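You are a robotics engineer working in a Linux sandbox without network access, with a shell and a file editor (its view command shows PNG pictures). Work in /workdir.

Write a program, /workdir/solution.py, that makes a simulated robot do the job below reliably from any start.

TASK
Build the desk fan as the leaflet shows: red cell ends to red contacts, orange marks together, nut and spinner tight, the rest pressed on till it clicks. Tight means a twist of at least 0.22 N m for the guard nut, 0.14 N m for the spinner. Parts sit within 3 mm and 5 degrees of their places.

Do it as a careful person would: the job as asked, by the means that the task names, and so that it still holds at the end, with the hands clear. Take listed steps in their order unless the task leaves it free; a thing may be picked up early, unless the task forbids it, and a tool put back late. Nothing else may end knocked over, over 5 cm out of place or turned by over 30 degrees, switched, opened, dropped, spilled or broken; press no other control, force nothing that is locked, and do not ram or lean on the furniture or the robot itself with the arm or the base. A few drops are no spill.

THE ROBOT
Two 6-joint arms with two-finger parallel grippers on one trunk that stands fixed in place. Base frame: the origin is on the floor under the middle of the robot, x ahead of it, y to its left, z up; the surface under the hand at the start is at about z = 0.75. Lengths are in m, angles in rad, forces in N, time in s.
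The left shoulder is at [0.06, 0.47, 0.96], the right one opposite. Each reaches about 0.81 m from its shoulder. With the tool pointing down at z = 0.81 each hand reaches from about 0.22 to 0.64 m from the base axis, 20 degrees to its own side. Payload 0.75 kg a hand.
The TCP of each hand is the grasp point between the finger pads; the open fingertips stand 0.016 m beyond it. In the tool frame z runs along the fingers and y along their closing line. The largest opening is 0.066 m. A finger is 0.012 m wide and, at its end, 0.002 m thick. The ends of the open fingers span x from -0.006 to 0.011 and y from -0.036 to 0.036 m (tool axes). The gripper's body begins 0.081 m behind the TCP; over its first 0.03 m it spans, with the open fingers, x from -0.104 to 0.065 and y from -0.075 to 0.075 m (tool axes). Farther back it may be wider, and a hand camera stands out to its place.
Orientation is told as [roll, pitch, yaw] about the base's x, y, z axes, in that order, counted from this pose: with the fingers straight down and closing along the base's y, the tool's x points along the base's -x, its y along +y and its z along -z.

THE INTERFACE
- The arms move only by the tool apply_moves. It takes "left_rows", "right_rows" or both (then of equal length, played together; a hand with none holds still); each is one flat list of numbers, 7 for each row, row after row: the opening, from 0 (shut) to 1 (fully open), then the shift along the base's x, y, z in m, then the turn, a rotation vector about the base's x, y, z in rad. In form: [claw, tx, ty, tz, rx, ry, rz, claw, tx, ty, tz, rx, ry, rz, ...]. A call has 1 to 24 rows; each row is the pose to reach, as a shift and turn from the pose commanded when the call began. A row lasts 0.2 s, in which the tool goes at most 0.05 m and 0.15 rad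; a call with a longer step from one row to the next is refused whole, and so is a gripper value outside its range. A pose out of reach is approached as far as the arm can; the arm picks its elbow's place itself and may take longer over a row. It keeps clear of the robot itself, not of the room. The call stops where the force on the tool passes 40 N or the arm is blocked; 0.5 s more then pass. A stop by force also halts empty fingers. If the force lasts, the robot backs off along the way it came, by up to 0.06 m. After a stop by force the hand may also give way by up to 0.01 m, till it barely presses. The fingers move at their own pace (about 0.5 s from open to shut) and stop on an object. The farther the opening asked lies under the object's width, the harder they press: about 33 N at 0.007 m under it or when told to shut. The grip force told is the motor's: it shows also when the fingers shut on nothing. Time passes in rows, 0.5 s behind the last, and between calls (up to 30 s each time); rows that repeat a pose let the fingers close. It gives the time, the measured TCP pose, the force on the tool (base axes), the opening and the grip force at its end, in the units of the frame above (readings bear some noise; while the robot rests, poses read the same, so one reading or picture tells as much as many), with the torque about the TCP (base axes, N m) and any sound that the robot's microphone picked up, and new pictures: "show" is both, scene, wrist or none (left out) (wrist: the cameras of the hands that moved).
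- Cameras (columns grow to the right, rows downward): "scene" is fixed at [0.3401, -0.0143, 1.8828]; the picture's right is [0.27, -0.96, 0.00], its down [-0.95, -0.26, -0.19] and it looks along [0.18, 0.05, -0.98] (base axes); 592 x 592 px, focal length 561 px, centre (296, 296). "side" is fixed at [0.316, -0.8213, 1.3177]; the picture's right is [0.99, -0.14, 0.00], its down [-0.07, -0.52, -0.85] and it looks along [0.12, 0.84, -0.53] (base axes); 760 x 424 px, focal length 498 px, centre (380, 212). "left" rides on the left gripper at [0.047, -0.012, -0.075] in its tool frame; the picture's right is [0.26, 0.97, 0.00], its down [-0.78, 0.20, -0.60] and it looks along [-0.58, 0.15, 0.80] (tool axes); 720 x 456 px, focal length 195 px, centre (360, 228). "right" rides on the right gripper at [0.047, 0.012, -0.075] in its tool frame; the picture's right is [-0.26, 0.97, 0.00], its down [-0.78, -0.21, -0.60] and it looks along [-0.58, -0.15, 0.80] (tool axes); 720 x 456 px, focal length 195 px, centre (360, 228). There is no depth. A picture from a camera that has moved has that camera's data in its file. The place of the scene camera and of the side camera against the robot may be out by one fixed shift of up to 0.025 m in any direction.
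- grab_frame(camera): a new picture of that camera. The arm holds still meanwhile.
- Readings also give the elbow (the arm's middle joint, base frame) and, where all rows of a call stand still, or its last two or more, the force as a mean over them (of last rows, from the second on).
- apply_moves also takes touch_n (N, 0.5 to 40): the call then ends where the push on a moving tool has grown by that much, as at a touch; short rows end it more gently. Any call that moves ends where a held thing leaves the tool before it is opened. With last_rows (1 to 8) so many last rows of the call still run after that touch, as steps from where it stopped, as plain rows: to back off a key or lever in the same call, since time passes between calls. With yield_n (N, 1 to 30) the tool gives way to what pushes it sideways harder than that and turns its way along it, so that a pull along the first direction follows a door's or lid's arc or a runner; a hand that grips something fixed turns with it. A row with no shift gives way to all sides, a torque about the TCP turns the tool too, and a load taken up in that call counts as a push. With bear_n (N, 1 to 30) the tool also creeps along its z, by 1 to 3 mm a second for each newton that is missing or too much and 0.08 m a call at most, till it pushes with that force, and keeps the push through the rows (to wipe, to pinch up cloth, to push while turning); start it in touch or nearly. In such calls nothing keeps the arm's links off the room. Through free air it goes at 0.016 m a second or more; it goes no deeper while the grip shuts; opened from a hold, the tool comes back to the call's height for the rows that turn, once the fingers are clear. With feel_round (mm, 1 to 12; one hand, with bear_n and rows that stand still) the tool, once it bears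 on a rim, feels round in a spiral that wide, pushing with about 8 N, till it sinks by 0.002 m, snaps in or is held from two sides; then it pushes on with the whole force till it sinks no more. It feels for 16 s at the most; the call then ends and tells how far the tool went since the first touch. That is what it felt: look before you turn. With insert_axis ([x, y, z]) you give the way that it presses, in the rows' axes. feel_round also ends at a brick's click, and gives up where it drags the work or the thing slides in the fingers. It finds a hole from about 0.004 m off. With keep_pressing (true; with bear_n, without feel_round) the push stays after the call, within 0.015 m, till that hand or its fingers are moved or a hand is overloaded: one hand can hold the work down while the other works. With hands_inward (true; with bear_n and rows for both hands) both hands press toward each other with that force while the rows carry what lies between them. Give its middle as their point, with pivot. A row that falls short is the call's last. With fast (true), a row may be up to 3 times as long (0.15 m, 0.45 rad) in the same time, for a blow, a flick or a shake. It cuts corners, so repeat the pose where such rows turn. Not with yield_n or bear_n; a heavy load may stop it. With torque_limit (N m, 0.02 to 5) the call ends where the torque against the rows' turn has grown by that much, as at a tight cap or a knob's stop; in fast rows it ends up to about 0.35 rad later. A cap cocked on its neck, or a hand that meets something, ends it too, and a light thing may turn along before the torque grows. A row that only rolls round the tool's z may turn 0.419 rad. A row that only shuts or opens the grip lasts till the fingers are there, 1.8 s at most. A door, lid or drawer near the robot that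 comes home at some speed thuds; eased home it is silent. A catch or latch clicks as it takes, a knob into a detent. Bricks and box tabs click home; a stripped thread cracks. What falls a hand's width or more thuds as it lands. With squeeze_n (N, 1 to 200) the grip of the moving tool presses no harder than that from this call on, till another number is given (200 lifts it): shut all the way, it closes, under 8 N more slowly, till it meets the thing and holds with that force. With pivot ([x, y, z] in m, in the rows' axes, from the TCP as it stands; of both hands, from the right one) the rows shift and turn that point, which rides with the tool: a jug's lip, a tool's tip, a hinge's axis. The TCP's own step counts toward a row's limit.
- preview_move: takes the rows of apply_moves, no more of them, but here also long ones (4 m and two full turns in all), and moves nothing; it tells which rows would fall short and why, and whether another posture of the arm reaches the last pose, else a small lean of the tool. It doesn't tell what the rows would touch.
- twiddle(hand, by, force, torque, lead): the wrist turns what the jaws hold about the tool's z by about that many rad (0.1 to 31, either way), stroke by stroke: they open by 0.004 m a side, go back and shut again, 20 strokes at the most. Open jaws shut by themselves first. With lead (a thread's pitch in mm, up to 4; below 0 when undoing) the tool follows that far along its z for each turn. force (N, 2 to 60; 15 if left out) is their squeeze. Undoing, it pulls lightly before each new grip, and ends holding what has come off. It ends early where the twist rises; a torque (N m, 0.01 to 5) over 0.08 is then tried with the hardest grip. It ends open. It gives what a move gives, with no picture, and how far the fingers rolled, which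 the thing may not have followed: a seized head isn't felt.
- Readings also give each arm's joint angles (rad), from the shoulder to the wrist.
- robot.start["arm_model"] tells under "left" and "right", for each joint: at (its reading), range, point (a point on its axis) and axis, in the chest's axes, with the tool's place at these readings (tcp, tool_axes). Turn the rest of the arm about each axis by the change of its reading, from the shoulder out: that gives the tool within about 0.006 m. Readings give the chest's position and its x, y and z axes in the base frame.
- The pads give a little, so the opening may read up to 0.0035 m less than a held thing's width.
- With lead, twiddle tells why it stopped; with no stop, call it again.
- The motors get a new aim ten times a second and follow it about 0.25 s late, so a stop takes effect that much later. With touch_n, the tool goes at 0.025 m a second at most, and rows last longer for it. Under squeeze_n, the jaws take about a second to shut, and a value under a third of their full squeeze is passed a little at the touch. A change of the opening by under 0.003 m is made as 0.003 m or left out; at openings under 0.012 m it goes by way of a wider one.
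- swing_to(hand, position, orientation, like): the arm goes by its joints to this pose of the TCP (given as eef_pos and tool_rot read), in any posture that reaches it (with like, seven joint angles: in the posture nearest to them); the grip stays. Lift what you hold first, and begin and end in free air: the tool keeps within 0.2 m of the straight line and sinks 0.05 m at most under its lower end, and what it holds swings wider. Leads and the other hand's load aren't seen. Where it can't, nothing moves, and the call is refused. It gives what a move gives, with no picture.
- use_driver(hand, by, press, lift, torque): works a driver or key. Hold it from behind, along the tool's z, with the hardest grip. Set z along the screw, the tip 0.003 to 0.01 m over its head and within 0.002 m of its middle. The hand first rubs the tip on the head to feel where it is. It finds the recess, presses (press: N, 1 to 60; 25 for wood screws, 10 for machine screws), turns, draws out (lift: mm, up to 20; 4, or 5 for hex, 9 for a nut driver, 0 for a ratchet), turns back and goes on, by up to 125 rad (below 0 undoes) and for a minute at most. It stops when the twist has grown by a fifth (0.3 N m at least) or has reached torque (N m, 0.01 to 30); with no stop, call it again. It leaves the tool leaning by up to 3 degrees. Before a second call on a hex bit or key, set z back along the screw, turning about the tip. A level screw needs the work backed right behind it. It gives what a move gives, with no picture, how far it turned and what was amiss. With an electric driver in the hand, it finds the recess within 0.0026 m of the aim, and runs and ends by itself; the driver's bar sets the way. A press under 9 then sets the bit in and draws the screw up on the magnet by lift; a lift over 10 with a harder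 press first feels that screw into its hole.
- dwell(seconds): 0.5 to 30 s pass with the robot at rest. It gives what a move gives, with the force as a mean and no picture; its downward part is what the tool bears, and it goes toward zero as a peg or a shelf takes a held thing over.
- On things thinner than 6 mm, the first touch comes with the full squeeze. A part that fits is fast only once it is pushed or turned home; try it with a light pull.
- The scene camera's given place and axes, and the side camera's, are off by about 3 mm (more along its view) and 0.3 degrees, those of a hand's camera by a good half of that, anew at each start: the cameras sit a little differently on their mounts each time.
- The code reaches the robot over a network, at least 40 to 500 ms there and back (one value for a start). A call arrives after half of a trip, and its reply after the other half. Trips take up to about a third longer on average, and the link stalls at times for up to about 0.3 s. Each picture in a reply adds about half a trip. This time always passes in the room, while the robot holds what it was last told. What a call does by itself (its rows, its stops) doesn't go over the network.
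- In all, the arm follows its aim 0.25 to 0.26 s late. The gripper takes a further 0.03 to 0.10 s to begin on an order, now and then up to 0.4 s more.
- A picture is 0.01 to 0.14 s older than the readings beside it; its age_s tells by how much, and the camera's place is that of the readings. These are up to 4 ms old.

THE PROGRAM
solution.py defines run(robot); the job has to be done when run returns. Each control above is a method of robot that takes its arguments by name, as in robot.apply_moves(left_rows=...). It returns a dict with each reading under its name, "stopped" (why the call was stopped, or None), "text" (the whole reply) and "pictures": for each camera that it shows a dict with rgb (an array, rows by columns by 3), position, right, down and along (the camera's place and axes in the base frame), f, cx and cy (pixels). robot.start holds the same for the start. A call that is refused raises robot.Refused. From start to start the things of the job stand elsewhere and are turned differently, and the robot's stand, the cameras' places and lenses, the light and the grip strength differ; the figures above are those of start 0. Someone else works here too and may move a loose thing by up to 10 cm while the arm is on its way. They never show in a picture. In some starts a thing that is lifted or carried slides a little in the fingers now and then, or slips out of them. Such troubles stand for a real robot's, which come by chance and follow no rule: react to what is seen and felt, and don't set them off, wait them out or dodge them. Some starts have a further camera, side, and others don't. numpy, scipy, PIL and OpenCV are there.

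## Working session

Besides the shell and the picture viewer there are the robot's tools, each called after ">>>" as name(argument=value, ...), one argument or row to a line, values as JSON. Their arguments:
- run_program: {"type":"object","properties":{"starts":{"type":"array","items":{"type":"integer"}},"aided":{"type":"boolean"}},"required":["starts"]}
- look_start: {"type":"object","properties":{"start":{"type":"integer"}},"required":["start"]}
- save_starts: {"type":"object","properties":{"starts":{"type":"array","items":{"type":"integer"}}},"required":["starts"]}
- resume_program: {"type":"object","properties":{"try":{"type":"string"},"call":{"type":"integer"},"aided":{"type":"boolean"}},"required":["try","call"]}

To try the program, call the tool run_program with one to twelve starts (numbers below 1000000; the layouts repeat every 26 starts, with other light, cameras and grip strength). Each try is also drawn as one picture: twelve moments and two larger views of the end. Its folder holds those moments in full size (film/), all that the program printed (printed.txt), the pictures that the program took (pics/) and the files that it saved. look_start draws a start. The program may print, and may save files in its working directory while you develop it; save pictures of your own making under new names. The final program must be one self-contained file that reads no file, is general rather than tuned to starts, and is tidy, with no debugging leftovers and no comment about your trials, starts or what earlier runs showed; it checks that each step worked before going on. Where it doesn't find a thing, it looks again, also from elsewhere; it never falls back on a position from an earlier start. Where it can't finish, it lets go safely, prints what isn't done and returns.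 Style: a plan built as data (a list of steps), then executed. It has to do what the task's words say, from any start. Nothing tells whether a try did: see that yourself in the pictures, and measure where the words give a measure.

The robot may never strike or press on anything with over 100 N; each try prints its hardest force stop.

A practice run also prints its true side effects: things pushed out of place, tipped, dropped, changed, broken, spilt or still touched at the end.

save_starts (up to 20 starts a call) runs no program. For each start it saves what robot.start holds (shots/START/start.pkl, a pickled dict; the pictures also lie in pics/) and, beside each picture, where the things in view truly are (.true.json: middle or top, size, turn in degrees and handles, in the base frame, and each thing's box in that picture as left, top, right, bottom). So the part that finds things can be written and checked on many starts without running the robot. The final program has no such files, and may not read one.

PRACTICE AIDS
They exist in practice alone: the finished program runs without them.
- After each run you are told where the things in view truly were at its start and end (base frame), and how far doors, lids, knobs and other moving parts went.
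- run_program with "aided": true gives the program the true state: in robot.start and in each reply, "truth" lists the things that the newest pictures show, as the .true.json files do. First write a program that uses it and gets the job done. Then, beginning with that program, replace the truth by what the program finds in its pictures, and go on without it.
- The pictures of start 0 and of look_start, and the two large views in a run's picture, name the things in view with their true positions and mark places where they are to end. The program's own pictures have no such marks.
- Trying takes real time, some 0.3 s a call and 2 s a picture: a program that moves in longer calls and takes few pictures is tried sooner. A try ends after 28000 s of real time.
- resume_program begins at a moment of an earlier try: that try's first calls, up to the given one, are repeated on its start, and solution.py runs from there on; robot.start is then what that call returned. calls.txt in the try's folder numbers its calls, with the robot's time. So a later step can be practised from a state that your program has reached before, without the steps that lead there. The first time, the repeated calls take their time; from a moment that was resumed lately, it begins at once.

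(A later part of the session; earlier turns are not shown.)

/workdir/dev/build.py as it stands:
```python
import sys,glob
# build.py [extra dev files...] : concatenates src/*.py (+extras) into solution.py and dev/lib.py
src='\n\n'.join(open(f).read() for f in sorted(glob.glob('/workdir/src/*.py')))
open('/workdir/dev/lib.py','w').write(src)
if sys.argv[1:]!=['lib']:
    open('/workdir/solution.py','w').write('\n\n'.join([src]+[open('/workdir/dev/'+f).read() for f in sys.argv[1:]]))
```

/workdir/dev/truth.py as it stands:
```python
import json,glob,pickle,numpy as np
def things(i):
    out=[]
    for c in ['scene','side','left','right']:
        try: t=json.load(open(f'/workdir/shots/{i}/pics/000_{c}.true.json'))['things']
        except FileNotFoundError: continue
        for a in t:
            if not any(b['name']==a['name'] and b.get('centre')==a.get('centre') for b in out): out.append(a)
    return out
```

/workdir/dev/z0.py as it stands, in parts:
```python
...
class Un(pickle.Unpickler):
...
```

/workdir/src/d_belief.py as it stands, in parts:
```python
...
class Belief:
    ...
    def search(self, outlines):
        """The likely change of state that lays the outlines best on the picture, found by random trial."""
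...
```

```bash
cd /workdir && dev/R 040_start52 230 263 | cut -c1-260; dev/M 040_start52 234 240 243 249 257 263; cat src/a_head.py | sed -n 1,118p | head -130
```

```text
230 l=(1,[0,0,0,0,0,0,0]) squeeze_n=200 -> p=[419.7,288.1,770.4] F=[-1,0.9,3.9] Mz=0.02 w=20.7 g=33.2 
231 l=(3,[0,5.8,-2.1,42.1,-0.3,-1.4,0.1]) -> p=[417.8,289.6,801] F=[-1.2,0.4,-7.8] Mz=0.07 w=20.7 g=32.6 
 # tool moved [-0.3 -0.4 0.5 -0. 0.1 -0. ]
 # refit wheel 0.62 42 [0.1 0.1 -1. 1. 1.9 -0. ] vs truth [2.8 11.4 -0.8]
 # look 232 base:58 lid:64 wheel:62 deep:67
233 l=(23,[0,-154.7,-324.7,29.2,6.3,-2.1,-118.1]) -> p=[269.7,-36.1,835.4] F=[-8.8,17.5,0.9] Mz=0.01 w=20.7 g=32.8 
 # tool moved [-0.6 -0.6 -0.1 0.1 -0.1 0.1]
 # refit wheel 0.7 42 [-0.4 -0.3 -0.5 -0.1 -0.2 0. ] vs truth [2.8 8.6 -1.1]
 # refit base 0.78 238 [-0.1 1.7 0.1 -0. 0. -0.1] vs truth [4.2 11. 0.3]
 @ 234 hover err [-1.3 -2.6 -1.6] [(2,-79.0)]
 # look 234 base:42 lid:85 wheel:70 column:63 nut:77 spinner:62
235 swing_to -> p=[274.5,-38.2,833] F=[8.1,-18,-2.7] Mz=0.03 w=20.7 g=33.6 
236 swing_to -> p=[274.2,-35.7,823.9] F=[1.2,-4.7,5.2] Mz=-0.07 w=20.7 g=32.7 
237 swing_to -> p=[273.6,-33.3,814] F=[1.7,-2.4,4.3] Mz=-0.05 w=20.7 g=32.7 
 # settled [0.4 -0.4 -0.2 -0.2 0.2 -0.2]
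238 swing_to -> p=[273.9,-33.5,807.2] F=[3.3,-6.8,15.9] Mz=-0.02 w=20.7 g=33.1 
239 swing_to -> p=[275.4,-33.8,801.6] F=[2.1,-0.6,12.2] Mz=-0.04 w=20.0 g=32.2 
 # tool moved [-0.3 -0.7 0.3 0.1 -0. -0.1]
 @ 240 refit wheel 0.37 38 [-5.1 -2. 0.4 -4.7 15. -0.1] vs truth [-1.2 6.4 0.4]
 # look 240 base:22 lid:43 wheel:37 column:65 nut:81 spinner:47
241 l=(2,[0,3.3,-8,45.1,-2.4,-1,-0.2]) -> p=[275,-32.6,817.3] F=[0.3,-0.3,-7] Mz=0.01 w=19.8 g=33.6 
242 l=(7,[0,-5.3,1.8,20.2,4.3,-14.9,0.7]) -> p=[270.5,-35.8,841.7] F=[7,-22.3,-3.9] Mz=0.1 w=19.8 g=33.0 
 # tool moved [-0.4 -0.4 0.2 0.1 -0.1 -0. ]
 # refit wheel 0.42 38 [-0.1 -0.1 -0.1 0.2 0.3 -0. ] vs truth [2.9 8.4 -4.3]
 # refit base 0.8 229 [-3. 0.1 -0. 0. -0. -0.3] vs truth [5.2 10.1 0.3]
 @ 243 hover err [-2.2 -1.8 -4.7] [(3,-99.0)]
 # look 243 base:39 lid:87 wheel:42 column:60 pod:68 nut:78 spinner:72
244 swing_to -> p=[262.8,-42.8,837.5] F=[0.9,-3.1,4.7] Mz=0.01 w=19.8 g=32.4 
245 swing_to -> p=[265.9,-38.4,827] F=[-1,3.7,3.1] Mz=0.01 w=19.8 g=33.5 
246 swing_to -> p=[268.3,-34.6,818.2] F=[-0.8,1.9,2.9] Mz=0.0 w=19.8 g=32.7 
 # settled [0.5 0.4 -0.2 0.1 0.2 0.1]
247 swing_to -> p=[269.8,-34.9,809.4] F=[0,-0.4,9.8] Mz=0.07 w=19.8 g=33.3 
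248 swing_to -> p=[270.1,-35.7,809.4] F=[-0.4,-2.1,17.4] Mz=0.08 w=19.8 g=33.0 
 # tool moved [-0.6 -0.5 0.1 0. -0. -0. ]
 # refit wheel 0.38 38 [-0.1 -0. 0.1 -0.3 0.1 -0. ] vs truth [3. 7.7 -4.6]
 @ 249 laid [2.3 5. 0.5]
 # look 249 base:44 lid:87 wheel:38 column:70 pod:35 nut:78 spinner:62
250 l=(6,[0,-3.3,8.1,-11.1,2.7,0.7,-0.2]) -> p=[270.5,-35,807.6] F=[-1.8,6.9,15.5] Mz=0.11 w=19.3 g=32.6 
251 l=(6,[0,-2,5.9,-13.2,1.5,0.5,0]) -> p=[270.5,-34.1,799.9] F=[2.2,-3.4,19.6] Mz=0.16 w=19.3 g=33.2 
252 l=(6,[0,-1.9,5.4,-16.9,1.2,0.4,-0]) -> p=[270.3,-34.1,796.6] F=[1.5,-3.2,30.7] Mz=0.16 w=19.3 g=32.9 
253 l=(3,[0,9.5,-22.8,48.5,-5.8,-2.3,0.1]) -> p=[270.3,-33.6,797.4] F=[-3.8,9.9,-1.5] Mz=-0.09 w=19.3 g=33.1 
254 l=(1,[27.6,0,0,0,0,0,0]) -> p=[270,-34,797.5] F=[-0.4,2.6,-0.8] Mz=0.04 w=27.4 g=0.0 
255 l=(4,[27.6,-0.2,-1.5,48.3,-0.7,-0.2,0.3]) -> p=[268.9,-33.6,835] F=[-0.9,1.1,-7.2] Mz=-0.02 w=27.4 g=0.1 
256 l=(1,[66,0,0,0,0,0,0]) -> p=[269.6,-35.5,837.4] F=[7.7,-18.4,-3.6] Mz=0.03 w=66.0 g=0.0 
 # tool moved [-0.5 -0.9 0.2 0.1 -0. -0.1]
 # refit wheel 0.34 37 [3.1 1.4 -0.9 -0.6 1.6 -0. ] vs truth [-1.4 7.4 -1.4]
 @ 257 TROUBLE the speed wheel lies askew
 # look 257 base:41 lid:92 wheel:34 column:53 pod:62 nut:77 spinner:69
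258 l=(3,[66,-1.5,0.3,-7.2,0.7,0.4,-0.1]) -> p=[269.3,-34.9,838.2] F=[-4.1,12,-1.8] Mz=-0.09 w=66.0 g=0.1 
259 l=(1,[66,0,0,0,0,0,0]) -> p=[269.4,-35.1,838.4] F=[-2.9,11.4,-2.3] Mz=-0.08 w=66.0 g=0.1 
260 l=(5,[66,-1,0.9,61.7,-0.7,-0.3,0.4]) -> p=[268,-35.4,887.7] F=[0.4,-0.2,-7.1] Mz=-0.02 w=66.0 g=0.1 
261 l=(24,[66,-90.6,70.1,120.4,-4.6,3.8,22.8]) -> p=[180.6,29.4,1019] F=[3.3,-17.5,3.4] Mz=0.02 w=66.0 g=0.1 
262 l=(16,[66,-118.8,178.9,-10.9,-4.8,8.4,48.6]) -> p=[60.9,208.3,1020] F=[0.2,-10.2,1.7] Mz=-0.04 w=66.0 g=0.0 
 @ 263 take wheel l inf 53/-1/1/55 > 53/0/0/104
 @ 263 TROUBLE there is no way to get hold of the speed wheel
 # look 263 base:51 lid:90 wheel:18 column:79 pod:72 deep:87 nut:80 prop:92 spinner:83 dome:89 cap:93
"""Builds the desk fan of the leaflet with two arms.

The parts are found in the scene camera's picture. From then on one Kalman
filter keeps the poses of the parts and the errors of arms and cameras, fed by
the edges of the parts in every picture. PLAN, at the end, lists the steps.
"""
import re
from dataclasses import dataclass
from typing import Callable

import cv2
import numpy as np
from scipy.optimize import linear_sum_assignment
from scipy.spatial.transform import Rotation

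MM = 1e-3
DEG = np.pi / 180
TABLE = 0.75
UP = np.array([0.0, 0.0, 1.0])
FULL_OPENING = 66 * MM


class Trouble(Exception):
    """A step did not go as planned."""


# ---------------------------------------------------------------- geometry

def pose(shift=(0, 0, 0), turn=(0, 0, 0)):
    """A 4 x 4 pose from a shift and a rotation vector or matrix."""
    turn = np.asarray(turn, float)
    result = np.eye(4)
    result[:3, :3] = turn if turn.ndim == 2 else cv2.Rodrigues(turn)[0]
    result[:3, 3] = shift
    return result


def about_x(angle):
    return pose(turn=(angle, 0, 0))


def about_y(angle):
    return pose(turn=(0, angle, 0))


def about_z(angle):
    return pose(turn=(0, 0, angle))


def spins(step):
    """Turns all round z, `step` degrees apart."""
    return np.array([about_z(angle * DEG) for angle in range(0, 360, step)])


def along_z(length):
    return pose((0, 0, length))


def raised(frame, height):
    return along_z(height) @ frame


def inverse(frame):
    return pose(-frame[:3, :3].T @ frame[:3, 3], frame[:3, :3].T)


def moved(frame, points):
    return np.asarray(points) @ frame[:3, :3].T + frame[:3, 3]


def placed(frames, points):
    """The points as moved by each of several poses."""
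    return points @ frames[:, :3, :3].transpose(0, 2, 1) + frames[:, None, :3, 3]


def difference(start, end):
    """Shift and rotation vector from one pose to another, in base axes."""
    turn = Rotation.from_matrix(end[:3, :3] @ start[:3, :3].T).as_rotvec()
    return np.r_[end[:3, 3] - start[:3, 3], turn]


def adjoint(frame):
    """Maps a small motion in a frame's own axes to a twist in its parent's."""
    result = np.zeros((6, 6))
    result[:3, :3] = result[3:, 3:] = frame[:3, :3]
    result[:3, 3:] = np.cross(frame[:3, 3], frame[:3, :3].T).T
    return result


def spread(shift_mm, turn_deg):
    """Six standard deviations, each half given as one number or as three."""
    return np.r_[np.ones(3) * shift_mm * MM, np.ones(3) * turn_deg * DEG]


def length(vectors):
    return np.linalg.norm(vectors, axis=-1)


def heading(vectors):
    return np.arctan2(vectors[..., 1], vectors[..., 0])


def wrapped(angle):
    return (angle + np.pi) % (2 * np.pi) - np.pi


def angle_between(first, second):
    return np.arctan2(length(np.cross(first, second)), np.dot(first, second))


def circle(radius, z, count, x=0.0, y=0.0):
    angle = np.linspace(0, 2 * np.pi, count, endpoint=False)
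    return np.c_[x + radius * np.cos(angle), y + radius * np.sin(angle), np.full(count, z)]


def ramp(value, low, high):
    """0 at `low`, 1 at `high`, a straight line between."""
    return np.clip((value - low) / (high - low), 0, 1)
```

View /tmp/a.png

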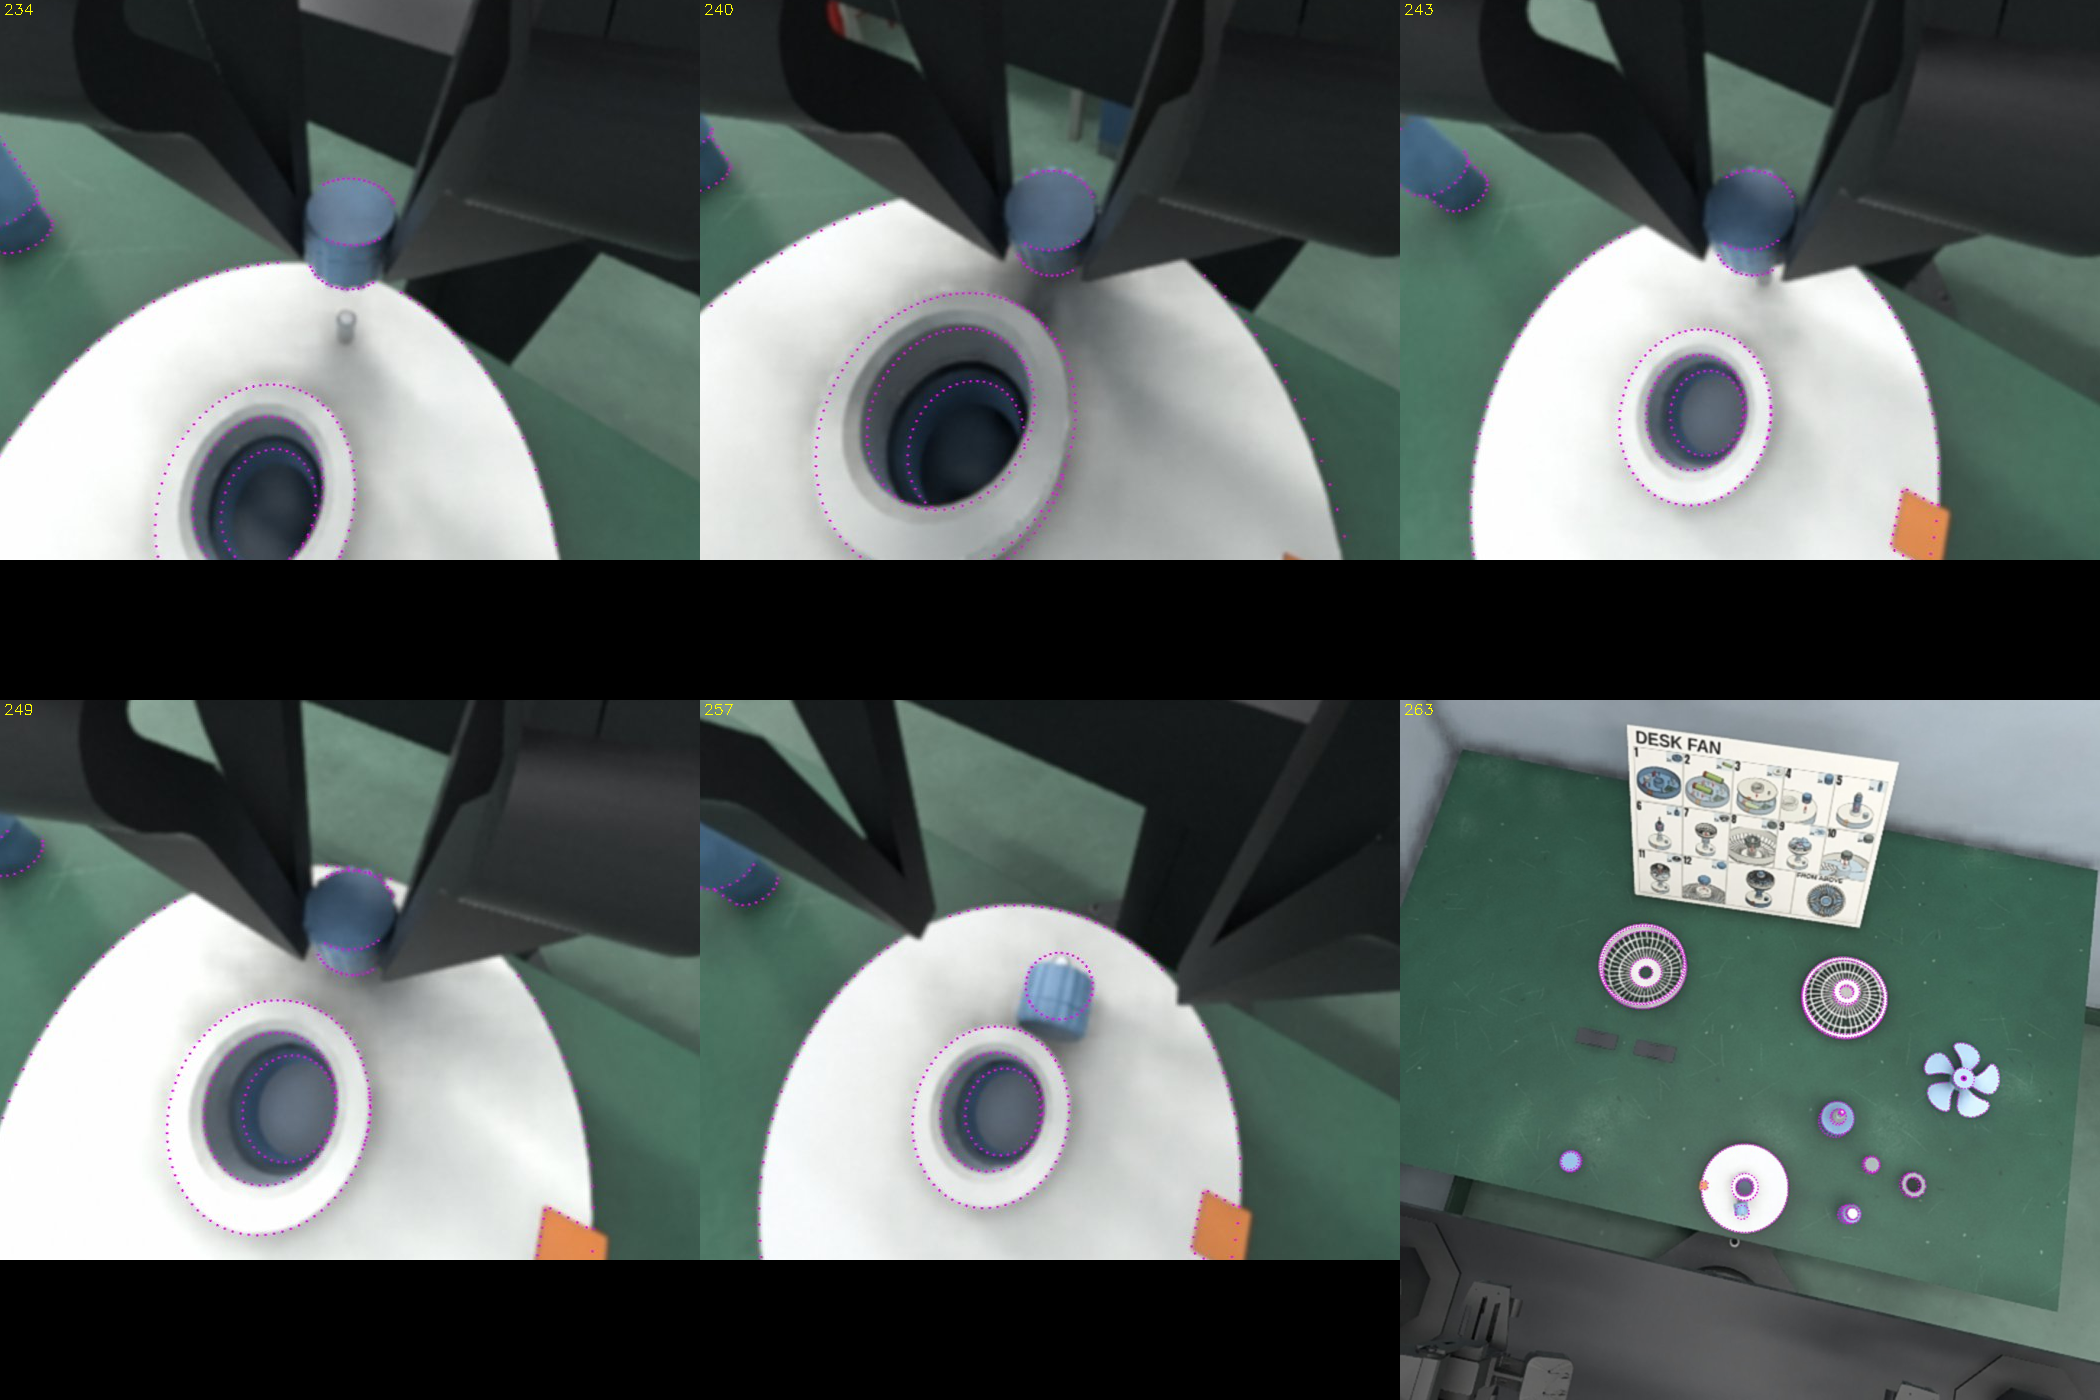

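```bash
cd /workdir && for d in runs/040_* runs/039_* runs/038_*; do echo -n "$(basename $d): "; grep '@' $d/log.txt | awk '/== speed wheel/{f=1} /== column/{f=0} f' | grep -E 'take|hover|laid|inspect' | head -6 | sed 's/  */ /g; s/ @ //' | tr '\n' '|' | cut -c1-250; echo; done; cat src/c_view.py src/d_belief.py
```

```text
040_start0: 206 take wheel l 2.4 40/0/0/3 > 54/0/0/-67|218 hover err [ 0.3 -0.1 -1.2] [(2, 71.0)]|226 laid [1.3 0.2 0.6]|233 inspect wheel [ 1.1 -3.4 1.3] err [ 0.9 0. -3.4] ['snap']|

040_start52: 222 take wheel l 2.5 40/8/2/16 > 53/-1/8/94|234 hover err [-1.3 -2.6 -1.6] [(2, -79.0)]|243 hover err [-2.2 -1.8 -4.7] [(3, -99.0)]|249 laid [2.3 5. 0.5]|263 take wheel l inf 53/-1/1/55 > 53/0/0/104|264 take wheel l inf 53/-1/1/55 > 53/0/0/104|

040_start53: 218 take wheel l 1.7 41/0/0/3 > 53/0/0/22|230 hover err [-0.3 -1.5 -2.3] [(3, -112.0)]|235 laid [ 1.3 -0.4 0.3]|242 inspect wheel [ 0.7 -4.6 3.4] err [-0.1 -1. -4.6] ['snap']|

040_start55: 167 take wheel l 2.1 43/0/0/6 > 54/0/0/-67|179 hover err [ 0.3 1.3 -1.8] [(2, -111.0)]|185 laid [0.9 5.8 0.3]|192 inspect wheel [ 2.3 -3.7 1.5] err [ 2. 0.2 -3.6] ['snap']|

040_start56: 197 take wheel l 1.8 39/0/0/-7 > 54/0/0/15|209 hover err [ 0.8 -0.8 -2.1] [(1, -16.0)]|214 laid [ 0.7 -0.7 0.6]|221 inspect wheel [ 0.8 -4.4 2.9] err [ 1.2 -0.9 -4.2] ['snap']|

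040_start57: 206 take wheel l 2.4 43/8/0/-3 > 59/8/0/-2|218 hover err [ 0.7 -1.2 -1. ] [(1, 118.0)]|224 laid [ 1.1 -0.5 0.1]|231 inspect wheel [ 0.3 -3. 3.6] err [ 0.1 -0.8 -2.9] ['snap']|

040_start59: 172 take wheel l 2.6 47/8/0/-3 > 59/8/0/-2|184 hover err [ 0.9 0.1 -0.6] [(2, -133.0)]|190 laid [ 1. -0.4 0.5]|197 inspect wheel [ 0.4 -3. 3.7] err [ 1.2 -0.2 -3.1] ['snap']|

040_start63: 174 take wheel l 2.0 34/0/0/3 > 57/0/0/2|186 hover err [ 0.8 -1.4 -3. ] [(2, -92.0)]|191 laid [1.2 0.6 0.1]|198 inspect wheel [ 0.1 -3.5 3.5] err [ 0.3 -0.9 -3.4] ['snap']|

040_start68: 211 take wheel l 1.7 45/0/0/2 > 52/0/0/-6|223 hover err [ 0.9 -0.3 -0.9] [(2, -79.0)]|228 laid [1.1 0.1 0.1]|235 inspect wheel [ 1.5 -5. 1.9] err [ 0.8 -1.7 -4.9] ['snap']|

040_start71: 179 take wheel l 1.7 27/0/0/2 > 54/0/0/-9|192 hover err [ 1.3 0. -2. ] [(1, 104.0)]|198 laid [ 1. -1.4 1.1]|205 inspect wheel [ 1.2 -4.7 2.3] err [ 1.6 -0.4 -4.6] ['snap']|

040_start73: 196 take wheel l 1.7 37/0/0/2 > 54/0/0/3|208 hover err [ 0.8 -1.8 -1.3] [(2, -5.0)]|213 laid [1.1 0. 0.1]|221 inspect wheel [ 0.8 -3.8 3.1] err [ 0.7 -0.8 -3.8] ['snap']|

040_start74: 184 take wheel l 1.7 50/0/0/-6 > 54/0/0/3|196 hover err [ 0.4 -1.3 -1. ] [(2, 52.0)]|202 laid [ 1. -1. 0.8]|209 inspect wheel [ 1. -4.7 3. ] err [ 0.7 -1.6 -4.6] ['snap']|

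039_start52: 
039_start53: 
039_start55: 172 take wheel l 2.1 43/0/0/6 > 54/0/0/-66|184 hover err [ 2.2 0.9 -2.5] [(3, -112.0)]|196 hover err [ 1.2 0.5 -2.7] [(3, -112.0)]|196 laid [ 1.5 -1.5 0.7]|203 inspect wheel [ 1.7 -3.9 2.5] err [ 0.8 0.3 -3.8] ['snap']|

039_start56: 181 take wheel l 1.9 39/0/0/-6 > 55/0/0/14|193 hover err [ 1.1 0. -2.2] [(1, -14.0)]|199 hover err [ 0.6 -0.3 -1.9] [(2, -14.0)]|199 laid [ 1.1 -1. 1.1]|206 inspect wheel [ 0.7 -4.2 3.1] err [ 0.1 -0.2 -4.1] ['snap']|

039_start57: 
039_start59: 170 take wheel l 2.6 47/8/0/-3 > 59/8/0/-3|182 hover err [ 1.5 -0.6 -1.2] [(2, -132.0)]|188 hover err [ 0.6 -0.8 -1.7] [(2, -131.0)]|188 laid [ 1.3 -0.6 0.5]|195 inspect wheel [ 0.6 -3. 2.6] err [ 0.2 -0.1 -3. ] ['snap']|

039_start68: 219 take wheel l 1.7 45/0/0/2 > 52/0/0/-5|231 hover err [ 0.9 -0.9 -1.9] [(2, -80.0)]|237 hover err [ 0.9 -0.9 -2.2] [(3, -81.0)]|237 laid [ 1.2 -1.1 0.5]|244 inspect wheel [ 1.4 -5.1 2.4] err [-0.1 -1.3 -5.1] ['snap']|

039_start70: 159 take wheel l 1.9 48/0/0/-4 > 54/0/0/-38|171 hover err [ 1.8 -0.4 -2.7] [(3, -51.0)]|177 hover err [ 2.6 -0.7 -2. ] [(4, -51.0)]|177 laid [1.4 6.1 0.8]|185 inspect wheel [ 0.7 -1.1 1.3] err [ 1.3 -0. -2.1] []|187 inspect wheel [ 0.7 -3.1 3.4] err 

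039_start71: 
039_start73: 176 take wheel l 1.7 37/0/0/2 > 54/0/0/1|188 hover err [ 1.1 -1.8 -2.5] [(4, -3.0)]|194 hover err [ 2. -2.1 -2.6] [(4, -3.0)]|194 laid [ 1.7 -0.7 0.5]|201 inspect wheel [ 1.4 -5.2 2.3] err [ 1.9 -1.6 -5.1] ['snap']|

039_start74: 
039_start75: 200 take wheel l 1.8 41/0/0/3 > 54/0/0/0|212 hover err [-0.1 -0.7 -1.7] [(2, -13.0)]|217 hover err [ 0.2 -1.3 -1.5] [(3, -12.0)]|217 laid [1.1 0.4 0.2]|224 inspect wheel [ 1.3 -5.4 2.1] err [ 1.3 -2.3 -5.2] ['snap']|

038_start1: 
038_start13: 221 take wheel l 2.7 33/6/5/38 > 59/8/1/7|233 hover err [ 0.3 -0.9 -0.8] [(1, 29.0)]|244 laid [4.3 7.7 1.4]|252 inspect wheel [ 0.7 -3.2 2.8] err [ 0.4 0. -3.2] ['snap']|

038_start2: 200 take wheel l 1.7 35/0/0/-1 > 52/0/0/-17|212 hover err [ 1. -0.6 -2.6] [(2, -135.0)]|216 laid [0.9 0.8 0.3]|223 inspect wheel [ 0.5 -2.6 1.4] err [ 0.3 -0.5 -2.4] ['snap']|

038_start7: 
# ---------------------------------------------------------------- pictures

class View:
    """One picture, and the camera (a Body) that took it."""

    def __init__(self, picture, camera):
        self.camera = camera
        self.focal = picture["f"]
        self.centre = np.array([picture["cx"], picture["cy"]]) - 0.5
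        self.image = cv2.GaussianBlur(np.asarray(picture["rgb"], np.float32), (0, 0), 0.6)
        self.open = np.zeros(self.image.shape[:2], np.float32)
        self.open[4:-4, 4:-4] = 1
        self.unexplained = np.ones_like(self.open)
        self.fields, self.paints = {}, {}

    @staticmethod
    def told_pose(picture):
        """Where the robot says that the camera is."""
        left, _, right = np.linalg.svd(np.array([picture["right"], picture["down"], picture["along"]]).T)
        return pose(picture["position"], left @ right)

    def eye(self):
        return self.camera.pose()[:3, 3]

    def project(self, points):
        local = moved(inverse(self.camera.pose()), points)
        return local[..., :2] / np.maximum(local[..., 2:], 2 * MM) * self.focal + self.centre

    def on_level(self, pixels, z):
        """The points at height z that the pixels show."""
        frame = self.camera.pose()
        rays = np.insert((pixels - self.centre) / self.focal, 2, 1, axis=-1) @ frame[:3, :3].T
        return frame[:3, 3] + rays * (z - frame[2, 3]) / rays[..., 2:]

    def flow(self, points):
        """How the points' pixels move with a twist of the points: n x 2 x 6."""
        frame = self.camera.pose()
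        local = moved(inverse(frame), points)
        depth = np.maximum(local[:, 2], 2 * MM)[:, None, None]
        shift = self.focal / depth * (frame[:3, :2].T - local[:, :2, None] / depth * frame[:3, 2])
        return np.concatenate([shift, np.cross(points[:, None], shift)], axis=2)

    def outside(self, clouds):
        """A mask of the pixels that keep clear of the convex hull of each cloud of points."""
        mask = np.ones_like(self.open)
        for points in clouds:
            points = points[moved(inverse(self.camera.pose()), points)[:, 2] > -30 * MM]
            if len(points) > 2:
                hull = cv2.convexHull(np.round(self.project(points)).astype(np.int32))
                cv2.fillConvexPoly(mask, hull, 0)
                cv2.polylines(mask, [hull], True, 0, 7)
        return mask

    def explain(self, parts):
        self.unexplained = self.outside(part.cloud() for part in parts)

    @staticmethod
    def sample(image, pixels):
        grid = np.asarray(pixels, np.float32).reshape(len(pixels), -1, 2)
        values = cv2.remap(image, grid, None, cv2.INTER_LINEAR, borderMode=cv2.BORDER_REPLICATE)
        return values.reshape(np.shape(pixels)[:-1] + image.shape[2:])

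    def shows(self, pixels):
        return self.sample(self.open, pixels) > 0.9

    def paint(self, name):
        """How far each pixel has the named colour, from 0 to 1."""
        if not self.paints:
            light = self.image[..., 1] + 4
            red, blue = (np.log((self.image[..., channel] + 4) / light) for channel in (0, 2))
            self.paints = {
                "green": ramp(red + blue, -0.14, -0.26) * ramp(red - blue, 0.1, 0) * ramp(blue, 0.04, -0.03),
                "blue": ramp(blue, -0.02, 0.07) * ramp(blue - red, 0.1, 0.22) * ramp(light, 45, 75),
                "pale": ramp(np.hypot(red, blue), 0.24, 0.14) * ramp(light, 85, 120),
                "lime": ramp(red - blue, 0.08, 0.2) * ramp(red, 0.1, 0.02) * ramp(light, 80, 120),
                "red": ramp(red, 0.06, 0.35)}
            self.paints["any"] = np.minimum(sum(self.paints[colour] for colour in ("blue", "pale", "lime", "red")), 1)
        return self.paints[name]

    def field(self, blur):
        """The picture's edges as vectors at twice their angle, of about equal length for all clear edges."""
        if not self.fields:
            across, down = (cv2.Sobel(self.image, cv2.CV_32F, *order) / 8 for order in ((1, 0), (0, 1)))
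            xx, yy, xy = (across ** 2).sum(2), (down ** 2).sum(2), (across * down).sum(2)
            self.fields[0] = np.dstack([xx - yy, 2 * xy]) * (self.open / (xx + yy + 60))[..., None]
        if blur not in self.fields:
            self.fields[blur] = cv2.GaussianBlur(self.fields[0], (0, 0), blur)
        return self.fields[blur]

    def edginess(self, pixels, normals, blur):
        """How well edges with these normals fit the picture at these pixels, each from -1 to 1."""
        values = self.sample(self.field(blur), pixels)
        x, y = normals[..., 0], normals[..., 1]
        return values[..., 0] * np.float32(x * x - y * y) + values[..., 1] * np.float32(2 * x * y)

    def nearest_edges(self, pixels, normals, reach):
        """For each pixel, the way along its normal to the likeliest edge, and that edge's weight."""
        steps = np.arange(-reach - 1, reach + 1.01, 0.5)
        line = pixels[:, None] + normals[:, None] * steps[:, None]
        beside = (normals[:, ::-1] * [1, -1])[:, None]
        colours = sum(self.sample(self.image, line + k * beside) for k in (-1, 0, 1)) / 3
        slope = length(colours[:, 2:] - colours[:, :-2])
        before, at, after, steps = slope[:, :-2], slope[:, 1:-1], slope[:, 2:], steps[2:-2]
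        merit = (at > before) * (at >= after) * at / (at + 15) * np.exp(-(steps / reach) ** 2)
        best = np.arange(len(pixels)), merit.argmax(1)
        before, at, after = before[best], at[best], after[best]
        way = steps[best[1]] + 0.25 * np.clip((before - after) / (before - 2 * at + after - 1e-6), -1, 1)
        return way, (merit[best] > 0) * at ** 2 / (at ** 2 + 64) / (1 + (way / (0.4 * reach)) ** 2)


class Outline:
    """The edges of one part that a view should show."""

    def __init__(self, view, part, others):
        self.view, self.part = view, part
        frame, eye = part.pose(), view.eye()
        pitch = 2.5 * length(eye - frame[:3, 3]) / view.focal
        points, directions = part.shape.edges(moved(inverse(frame), eye), pitch)
        placed = moved(frame, points)
        seen = (abs(view.project(placed) - view.centre) < view.centre + 10).all(1)
        seen[seen] = ~hidden_by(others, placed[seen], eye)
        self.points, self.directions = points[seen], directions[seen]

    def project(self):
        """The edge points' pixels, normals and flow."""
        frame = self.part.pose()
        points = moved(frame, self.points)
        flow = self.view.flow(points)
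        along = np.einsum("nij,nj->ni", flow[:, :, :3], self.directions @ frame[:3, :3].T)
        return self.view.project(points), along[:, ::-1] * [1, -1] / (length(along)[:, None] + 1e-12), flow

    def agreement(self):
        """How well the picture bears out each edge point that it shows, about 0 to 1."""
        if not len(self.points):
            return np.zeros(0)
        pixels, normals, _ = self.project()
        return self.view.edginess(pixels, normals, 0)[self.view.shows(pixels)]

    def match(self, reach):
        """Normal equations for the twist that takes the part onto the picture's edges."""
        pixels, normals, flow = self.project()
        way, weight = self.view.nearest_edges(pixels, normals, reach)
        weight = weight * self.view.shows(pixels)
        rows = np.einsum("ni,nij->nj", normals, flow)
        matrix, vector = rows.T * weight @ rows, rows.T * weight @ way
        doubt = adjoint(self.part.pose()) * spread(0.2, 0.2 * MM / self.part.shape.extent / DEG)
        damping = np.eye(6) + matrix @ doubt @ doubt.T
        return np.linalg.solve(damping, matrix), np.linalg.solve(damping, vector)


def agreement(outlines):
    """The mean agreement of these outlines, and on how many points it rests."""
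    values = np.concatenate([outline.agreement() for outline in outlines])
    return values.sum() / max(len(values), 20), len(values)


def hidden_by(parts, points, eye):
    """Which of the points lie behind one of the parts."""
    hidden = np.zeros(len(points), bool)
    rays = (points - eye) / length(points - eye)[:, None]
    for part in parts:
        frame = part.pose()
        near = ~hidden & (length(np.cross(rays, frame[:3, 3] - eye)) < part.shape.extent)
        if near.any():
            back = inverse(frame)
            hidden[near] = part.shape.hides(moved(back, points[near]), moved(back, eye))
    return hidden
# ---------------------------------------------------------------- what is believed about the room

class Belief:
    """A Kalman filter over the poses of a tree of bodies, six numbers for each."""

    def __init__(self):
        self.bodies = []
        self.covariance = np.zeros((0, 0))
        self.random = np.random.default_rng(0)

    def add(self, body, doubt):
        self.bodies.append(body)
        self.covariance = np.pad(self.covariance, (0, 6))
        self.covariance[-6:, -6:] = np.diag(doubt ** 2)
        return slice(len(self.covariance) - 6, len(self.covariance))

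    def nudge(self, change):
        for body in self.bodies:
            body.nudge(change[body.slot])

    def saved(self):
        return self.covariance.copy(), [dict(vars(body)) for body in self.bodies]

    def restore(self, saved):
        self.covariance = saved[0].copy()
        for body, values in zip(self.bodies, saved[1]):
            vars(body).update(values)

    def search(self, outlines):
        """The likely change of state that lays the outlines best on the picture, found by random trial."""
        view = outlines[0].view
        pixels, normals, flows = zip(*(outline.project() for outline in outlines))
        values, vectors = np.linalg.eigh(self.covariance)
        root = vectors * np.sqrt(np.maximum(values, 0))
        camera = view.camera.jacobian()
        flow = np.vstack([f @ ((o.part.jacobian() - camera) @ root) for o, f in zip(outlines, flows)])
        some = self.random.permutation(len(flow))[:500]
        pixels, normals, flow = np.vstack(pixels)[some], np.vstack(normals)[some], flow[some].reshape(-1, len(root))
        axes = np.linalg.eigh(flow.T @ flow)[1][:, -6:]
        flow = np.float32(flow @ axes)
        sizes = np.sqrt(2 * (flow ** 2).mean(0)) + 1e-6
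        if sizes.max() < 0.7:
            return np.zeros(len(root))
        trials = 1.3 * self.random.normal(size=(4000 if sizes.max() > 4 else 1000, 6))
        for blur in [b for b in (5, 3.5, 2.5) if b < sizes.max()] + [1.8, 1.3, 1, 1]:
            fit = view.edginess(np.float32(pixels) + (np.float32(trials) @ flow.T).reshape(len(trials), -1, 2),
                                normals, blur).mean(1)
            best = trials[np.argsort((trials ** 2).sum(1) * 0.002 / blur - fit)[:40]]
            trials = np.repeat(best, 20, 0)
            trials[1:] += self.random.normal(size=trials[1:].shape) * np.minimum(0.5 * blur / sizes, 0.5)
        return root @ axes @ best[0]

    def absorb(self, outlines, search=True, least=0.25):
        """Corrects the state by the picture. Outlines that agree less than `least` have no say."""
        outlines = [outline for outline in outlines if len(outline.points) >= 12]
        if not outlines:
            return
        change = self.search(outlines) if search else np.zeros(len(self.covariance))
        self.nudge(change)
        size = len(change)
        for reach in (3, 2.5, 2, 1.5, 1.5):
            if reach == 2:
                outlines = [outline for outline in outlines if agreement([outline])[0] > least]
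            matrix, vector = np.zeros((size, size)), np.zeros(size)
            for outline in outlines:
                jacobian = outline.part.jacobian() - outline.view.camera.jacobian()
                own_matrix, own_vector = outline.match(reach)
                matrix += jacobian.T @ own_matrix @ jacobian
                vector += jacobian.T @ own_vector
            covariance = np.linalg.solve(np.eye(size) + self.covariance @ matrix, self.covariance)
            step = covariance @ (vector + matrix @ change) - change
            self.nudge(step)
            change += step
        self.covariance = (covariance + covariance.T) / 2


class Body:
    """A frame whose pose in its parent (None: the room) is only known so well."""

    def __init__(self, belief, parent, local, doubt):
        self.belief, self.parent, self.local = belief, parent, local
        self.slot = belief.add(self, doubt)

    def pose(self):
        return self.parent.pose() @ self.local if self.parent else self.local

    def place(self):
        return self.pose()[:3, 3]

    def nudge(self, change):
        self.local = self.local @ pose(change[:3], change[3:])

    def own_jacobian(self):
        return adjoint(self.pose())

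    def jacobian(self):
        """The body's twist in the room for each number of the state."""
        result = self.parent.jacobian() if self.parent else np.zeros((6, len(self.belief.covariance)))
        result[:, self.slot] = self.own_jacobian()
        return result

    def loosen(self, frame, doubt):
        """Allows for an unseen motion with these standard deviations in the axes of `frame`."""
        root = adjoint(inverse(self.pose()) @ frame) * doubt
        self.belief.covariance[self.slot, self.slot] += root @ root.T

    def scale_doubt(self, factor):
        self.belief.covariance[self.slot] *= factor
        self.belief.covariance[:, self.slot] *= factor

    def put(self, parent, local):
        """Sets the body exactly here, whatever was believed before."""
        self.parent, self.local = parent, local
        self.scale_doubt(0)

    def attach(self, parent):
        """Makes the body ride with another from where it is now."""
        frame = self.pose()
        mapping = np.eye(len(self.belief.covariance))
        mapping[self.slot] = adjoint(inverse(frame)) @ (self.jacobian() - (parent.jacobian() if parent else 0))
        self.belief.covariance = mapping @ self.belief.covariance @ mapping.T
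        self.parent, self.local = parent, inverse(parent.pose()) @ frame if parent else frame


class Part(Body):
    """A part of the fan. Its parent is the hand that holds it, the part that it sits on, or None."""

    def __init__(self, belief, name, shape):
        super().__init__(belief, None, pose(), spread(0, 0))
        self.name, self.shape = name, shape
        self.grip = shape.grip
        self.known = self.strayed = False

    def middle(self):
        return moved(self.pose(), self.shape.middle * UP)

    def cloud(self):
        return moved(self.pose(), self.shape.cloud)

    def tilt(self):
        return angle_between(self.pose()[:3, 2], UP)

    def rides_on(self, other):
        return self is other or isinstance(self.parent, Part) and self.parent.rides_on(other)

    def lose(self):
        self.put(None, self.pose())
        self.known, self.strayed = False, True

    def loosen(self, frame, doubt):
        super().loosen(frame, doubt)
        if self.shape.period == 1:
            spin = self.slot.stop - 1
            self.belief.covariance[spin] = self.belief.covariance[:, spin] = 0
```

```bash
cd /workdir && cat > dev/stat.py <<'E'
import re,sys,glob,numpy as np,collections
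np.set_printoptions(precision=1,suppress=True)
H=collections.defaultdict(list); I=collections.defaultdict(list)
for p in sys.argv[1:]:
  for f in glob.glob(f'/workdir/runs/{p}*/log.txt'):
    cur=None; first=True
    for l in open(f):
        m=re.search(r'@ \d+ == (.*) t=',l)
        if m: cur=m[1]; hv=None
        m=re.search(r'hover err \[(.*?)\]',l)
        if m: hv=[float(x) for x in m[1].split()]
        if 'settled' in l and cur and hv: H[cur].append(hv); hv=None
        m=re.search(r'inspect .* err \[(.*?)\]',l)
        if m: I[cur].append([float(x) for x in m[1].split()])
for k in H:
    h,i=np.array(H[k]),np.array(I[k]).reshape(-1,3)
    r=np.hypot(h[:,0],h[:,1])
    print(f'{k:12s} n={len(h):2d} hover',np.median(h,0),h.std(0),'r50/90/max',np.percentile(r,[50,90,100]),' inspect',np.median(i,0),i.std(0))
E
mv dev/stat.py dev/errs.py; python dev/errs.py 038 039 040; ls dev; sed -n 1,30p dev/M
```

```text
first cell   n=33 hover [ 0.   0.  -0.6] [0.6 0.5 0.6] r50/90/max [0.6 1.2 1.4]  inspect [ 0.1  0.2 -0.1] [0.6 0.6 0.8]
second cell  n=27 hover [ 0.7 -0.1 -0.9] [0.5 0.4 0.6] r50/90/max [0.8 1.4 1.5]  inspect [ 0.1  0.2 -0.4] [0.5 0.5 1.1]
lid          n=47 hover [-0.1  0.1  0.1] [ 2.2  2.  11.8] r50/90/max [ 0.7  4.3 15.5]  inspect [-0.3  1.  -0.1] [0.4 0.9 0.3]
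speed wheel  n=23 hover [ 0.8 -0.7 -1.9] [1.  0.9 0.9] r50/90/max [1.4 2.6 2.9]  inspect [ 0.8 -0.6 -3.8] [0.6 0.7 0.9]
column       n=18 hover [-0.1 -0.3 -0.1] [0.5 0.5 0.4] r50/90/max [0.6 1.1 1.2]  inspect [ 0.5  0.1 -0.6] [0.6 0.5 0.5]
motor pod    n=19 hover [ 0.9  0.6 -0.1] [0.8 0.6 0.9] r50/90/max [1.1 1.8 1.9]  inspect [ 0.5  0.4 -1.3] [0.3 0.3 0.5]
deep guard   n=18 hover [0.3 0.1 0.7] [0.7 0.6 0.7] r50/90/max [1.  1.3 1.5]  inspect [ 0.1 -0.1  0.2] [0.4 0.5 0.4]
guard nut    n=21 hover [ 0.4 -0.1  0.5] [0.6 0.6 0.6] r50/90/max [0.8 1.2 1.6]  inspect [ 0.  -0.4  0.4] [0.3 0.3 0.7]
propeller    n= 5 hover [-1.6 -1.4 -0.6] [2.  1.  0.8] r50/90/max [2.6 2.9 3.1]  inspect [-1.6 -0.9 -0.5] [2.1 1.1 0.1]
spinner      n= 8 hover [ 0.6  0.1 -1.2] [0.6 0.7 0.4] r50/90/max [1.1 1.6 1.9]  inspect [ 0.3  0.  -0.6] [0.4 0.2 0.6]
domed guard  n= 5 hover [ 0.4 -0.3  0.7] [0.1 0.4 1. ] r50/90/max [0.6 0.7 0.7]  inspect [ 0.2 -0.3 -0.9] [0.6 0.7 0.3]
hub cap      n= 5 hover [ 0.2 -0.1  0.7] [0.8 0.6 0.3] r50/90/max [0.9 1.3 1.3]  inspect [0.2 0.2 0.5] [0.1 0.1 0.4]
L
M
R
S
build.py
e1.py
e2.py
e3.py
e4.py
e5.py
e6.py
ed.py
errs.py
g0.py
kin.py
lib.py
poses.pkl
rz.py
sh1.py
t1.py
t10.py
t11.py
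t12.py
t13.py
t14.py
t15.py
t16.py
t17.py
t18.py
t19.py
t2.py
t20.py
t3.py
t4.py
t5.py
t6.py
t7.py
t8.py
t9.py
truth.py
v.py
views.pkl
x0.py
z0.py
#!/usr/bin/env python
# M run n1 n2 ... : mosaic of look overlays (centre crop; 'f' prefix = full)
import sys,glob,cv2; sys.path.insert(0,'/workdir/dev'); from v import mosaic
d=sorted(glob.glob('/workdir/runs/'+sys.argv[1].replace('-','')+('' if '_' in sys.argv[1] else '*')))[-1]; ims=[]
ns=sys.argv[2:] or [f[-8:-4] for f in sorted(glob.glob(d+'/v*.jpg'))][-6:]
for n in ns:
    im=cv2.imread(f"{d}/v{int(n.lstrip('f')):04d}.jpg")[...,::-1]
    ims.append(im[270:830,370:1070] if n[0]!='f' and im.shape[1]==1440 else cv2.resize(im,None,fx=700/im.shape[1],fy=700/im.shape[1],interpolation=cv2.INTER_AREA) if len(ns)>1 else im)
mosaic(ims,2 if len(ims) in(2,4) else min(3,len(ims)),labels=ns)
```

```bash
cd /workdir && python dev/build.py z0.py && cat dev/v.py | head -30; ls runs/040_start53 | head; ls runs/040_start53/pics | head -5; cat > dev/zz.py <<'E'
# helpers to look at saved benches
import sys,glob,json; sys.path[:0]=['/workdir','/workdir/dev']
import solution; from solution import *
from v import mosaic
from PIL import Image
def load(run,n):
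    d='/workdir/runs/'+run; b=Un(open(f'{d}/b{n:04d}.pkl','rb')).load(); return b
def looks(run): return sorted(int(f[-8:-4]) for f in glob.glob(f'/workdir/runs/{run}/b????.pkl'))
E
ls runs/040_start53/pics | wc -l;  ls runs/040_start53/b*.pkl | wc -l; ls runs/040_start53/pics | sed -n '5,30p' | tr '\n' ' '; ls runs/040_start53/b*.pkl | head -10 | tr '\n' ' '; sed -n 1,20p dev/t19.py
```

```text
import pickle,numpy as np,cv2,glob,sys
from PIL import Image
def rd(n): return sorted(glob.glob(f'/workdir/runs/{int(n):03d}_*' if not isinstance(n,tuple) else f'/workdir/runs/{n[0]:03d}_*start{n[1]}'))[0]
def load(n): return pickle.load(open(rd(n)+'/log.pkl','rb'))
def pics(n):
    out=[]
    for i,(name,k,r) in enumerate(load(n)):
        if name=='start': continue
        for c,p in (r.get('pictures') or {}).items(): out.append((i,k.get('tag',''),c,p,r))
    return out
def mosaic(ims,cols,path='/tmp/a.png',labels=None):
    h=max(i.shape[0] for i in ims); w=max(i.shape[1] for i in ims)
    rows=(len(ims)+cols-1)//cols
    M=np.zeros((h*rows,w*cols,3),np.uint8)
    for j,im in enumerate(ims):
        if im.ndim==2: im=np.dstack([im]*3)
        im=np.ascontiguousarray(im.astype(np.uint8))
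        if labels: cv2.putText(im,str(labels[j]),(3,14),0,0.5,(255,255,0),1)
        M[h*(j//cols):h*(j//cols)+im.shape[0],w*(j%cols):w*(j%cols)+im.shape[1]]=im
    Image.fromarray(M).save(path)
def up(im,s): return cv2.resize(np.ascontiguousarray(im),None,fx=s,fy=s,interpolation=cv2.INTER_CUBIC)
b0003.pkl
b0005.pkl
b0007.pkl
b0009.pkl
b0011.pkl
b0013.pkl
b0017.pkl
b0020.pkl
b0022.pkl
b0024.pkl
000_left.json
000_left.png
000_right.json
000_right.png
000_scene.json
192
92
000_scene.json 000_scene.png 000_side.json 000_side.png 004_scene.json 004_scene.png 007_left.json 007_left.png 010_left.json 010_left.png 013_left.json 013_left.png 015_left.json 015_left.png 018_left.json 018_left.png 024_right.json 024_right.png 028_right.json 028_right.png 031_right.json 031_right.png 033_right.json 033_right.png 036_right.json 036_right.png runs/040_start53/b0003.pkl runs/040_start53/b0005.pkl runs/040_start53/b0007.pkl runs/040_start53/b0009.pkl runs/040_start53/b0011.pkl runs/040_start53/b0013.pkl runs/040_start53/b0017.pkl runs/040_start53/b0020.pkl runs/040_start53/b0022.pkl runs/040_start53/b0024.pkl import sys,time; sys.path.insert(0,'dev')
from truth import *; from lib import *
z=open('dev/z0.py').read(); exec(z[z.index('TRUE_NAMES'):z.index('class Spy')]); exec(z[z.index('def true_poses'):z.index('def true_pose(')]); SH={s.name:s.shape for s in PLAN}
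class Fake:
    def grab_frame(s,camera): return s.start
for i in range(int(sys.argv[1]),40,2):
    R=Fake(); R.start=pickle.load(open(f'shots/{i}/start.pkl','rb')); b=Bench(R,SH); b.overview(False); T=true_poses(things(i)); s=''
    v=View(R.start['pictures']['scene'],b.camera); v.open*=v.outside(c for a in b.arms for c in a.clouds())
    for p in b.known():
        c=[t for n,t in T if n in p.name]
        if not c: continue
        t=min(c,key=lambda t:length(p.place()-t[:3,3]))
        if length(p.place()-t[:3,3])>.04: s+=f' WRONG {p.name} {b.likeness(v,p):.2f} {p.place().round(2)}'
        elif p.shape in(BASE,LID,CELL):
            k=2*(p.shape is CELL); e=angle_between(p.pose()[:3,k],t[:3,k])/DEG
            if e>7: s+=f' YAW {p.name} {e:.0f} vis {v.shows(v.project(p.cloud())).mean():.2f}'
    for n,t in T:
        if not any(n in p.name and length(p.place()-t[:3,3])<.04 for p in b.known()):
            vis=v.shows(v.project(moved(t,SH[n if n!='cell' else 'cell 1'].cloud))).mean()
            if vis>.8: s+=f' MISSED {n} {vis:.2f}'
```

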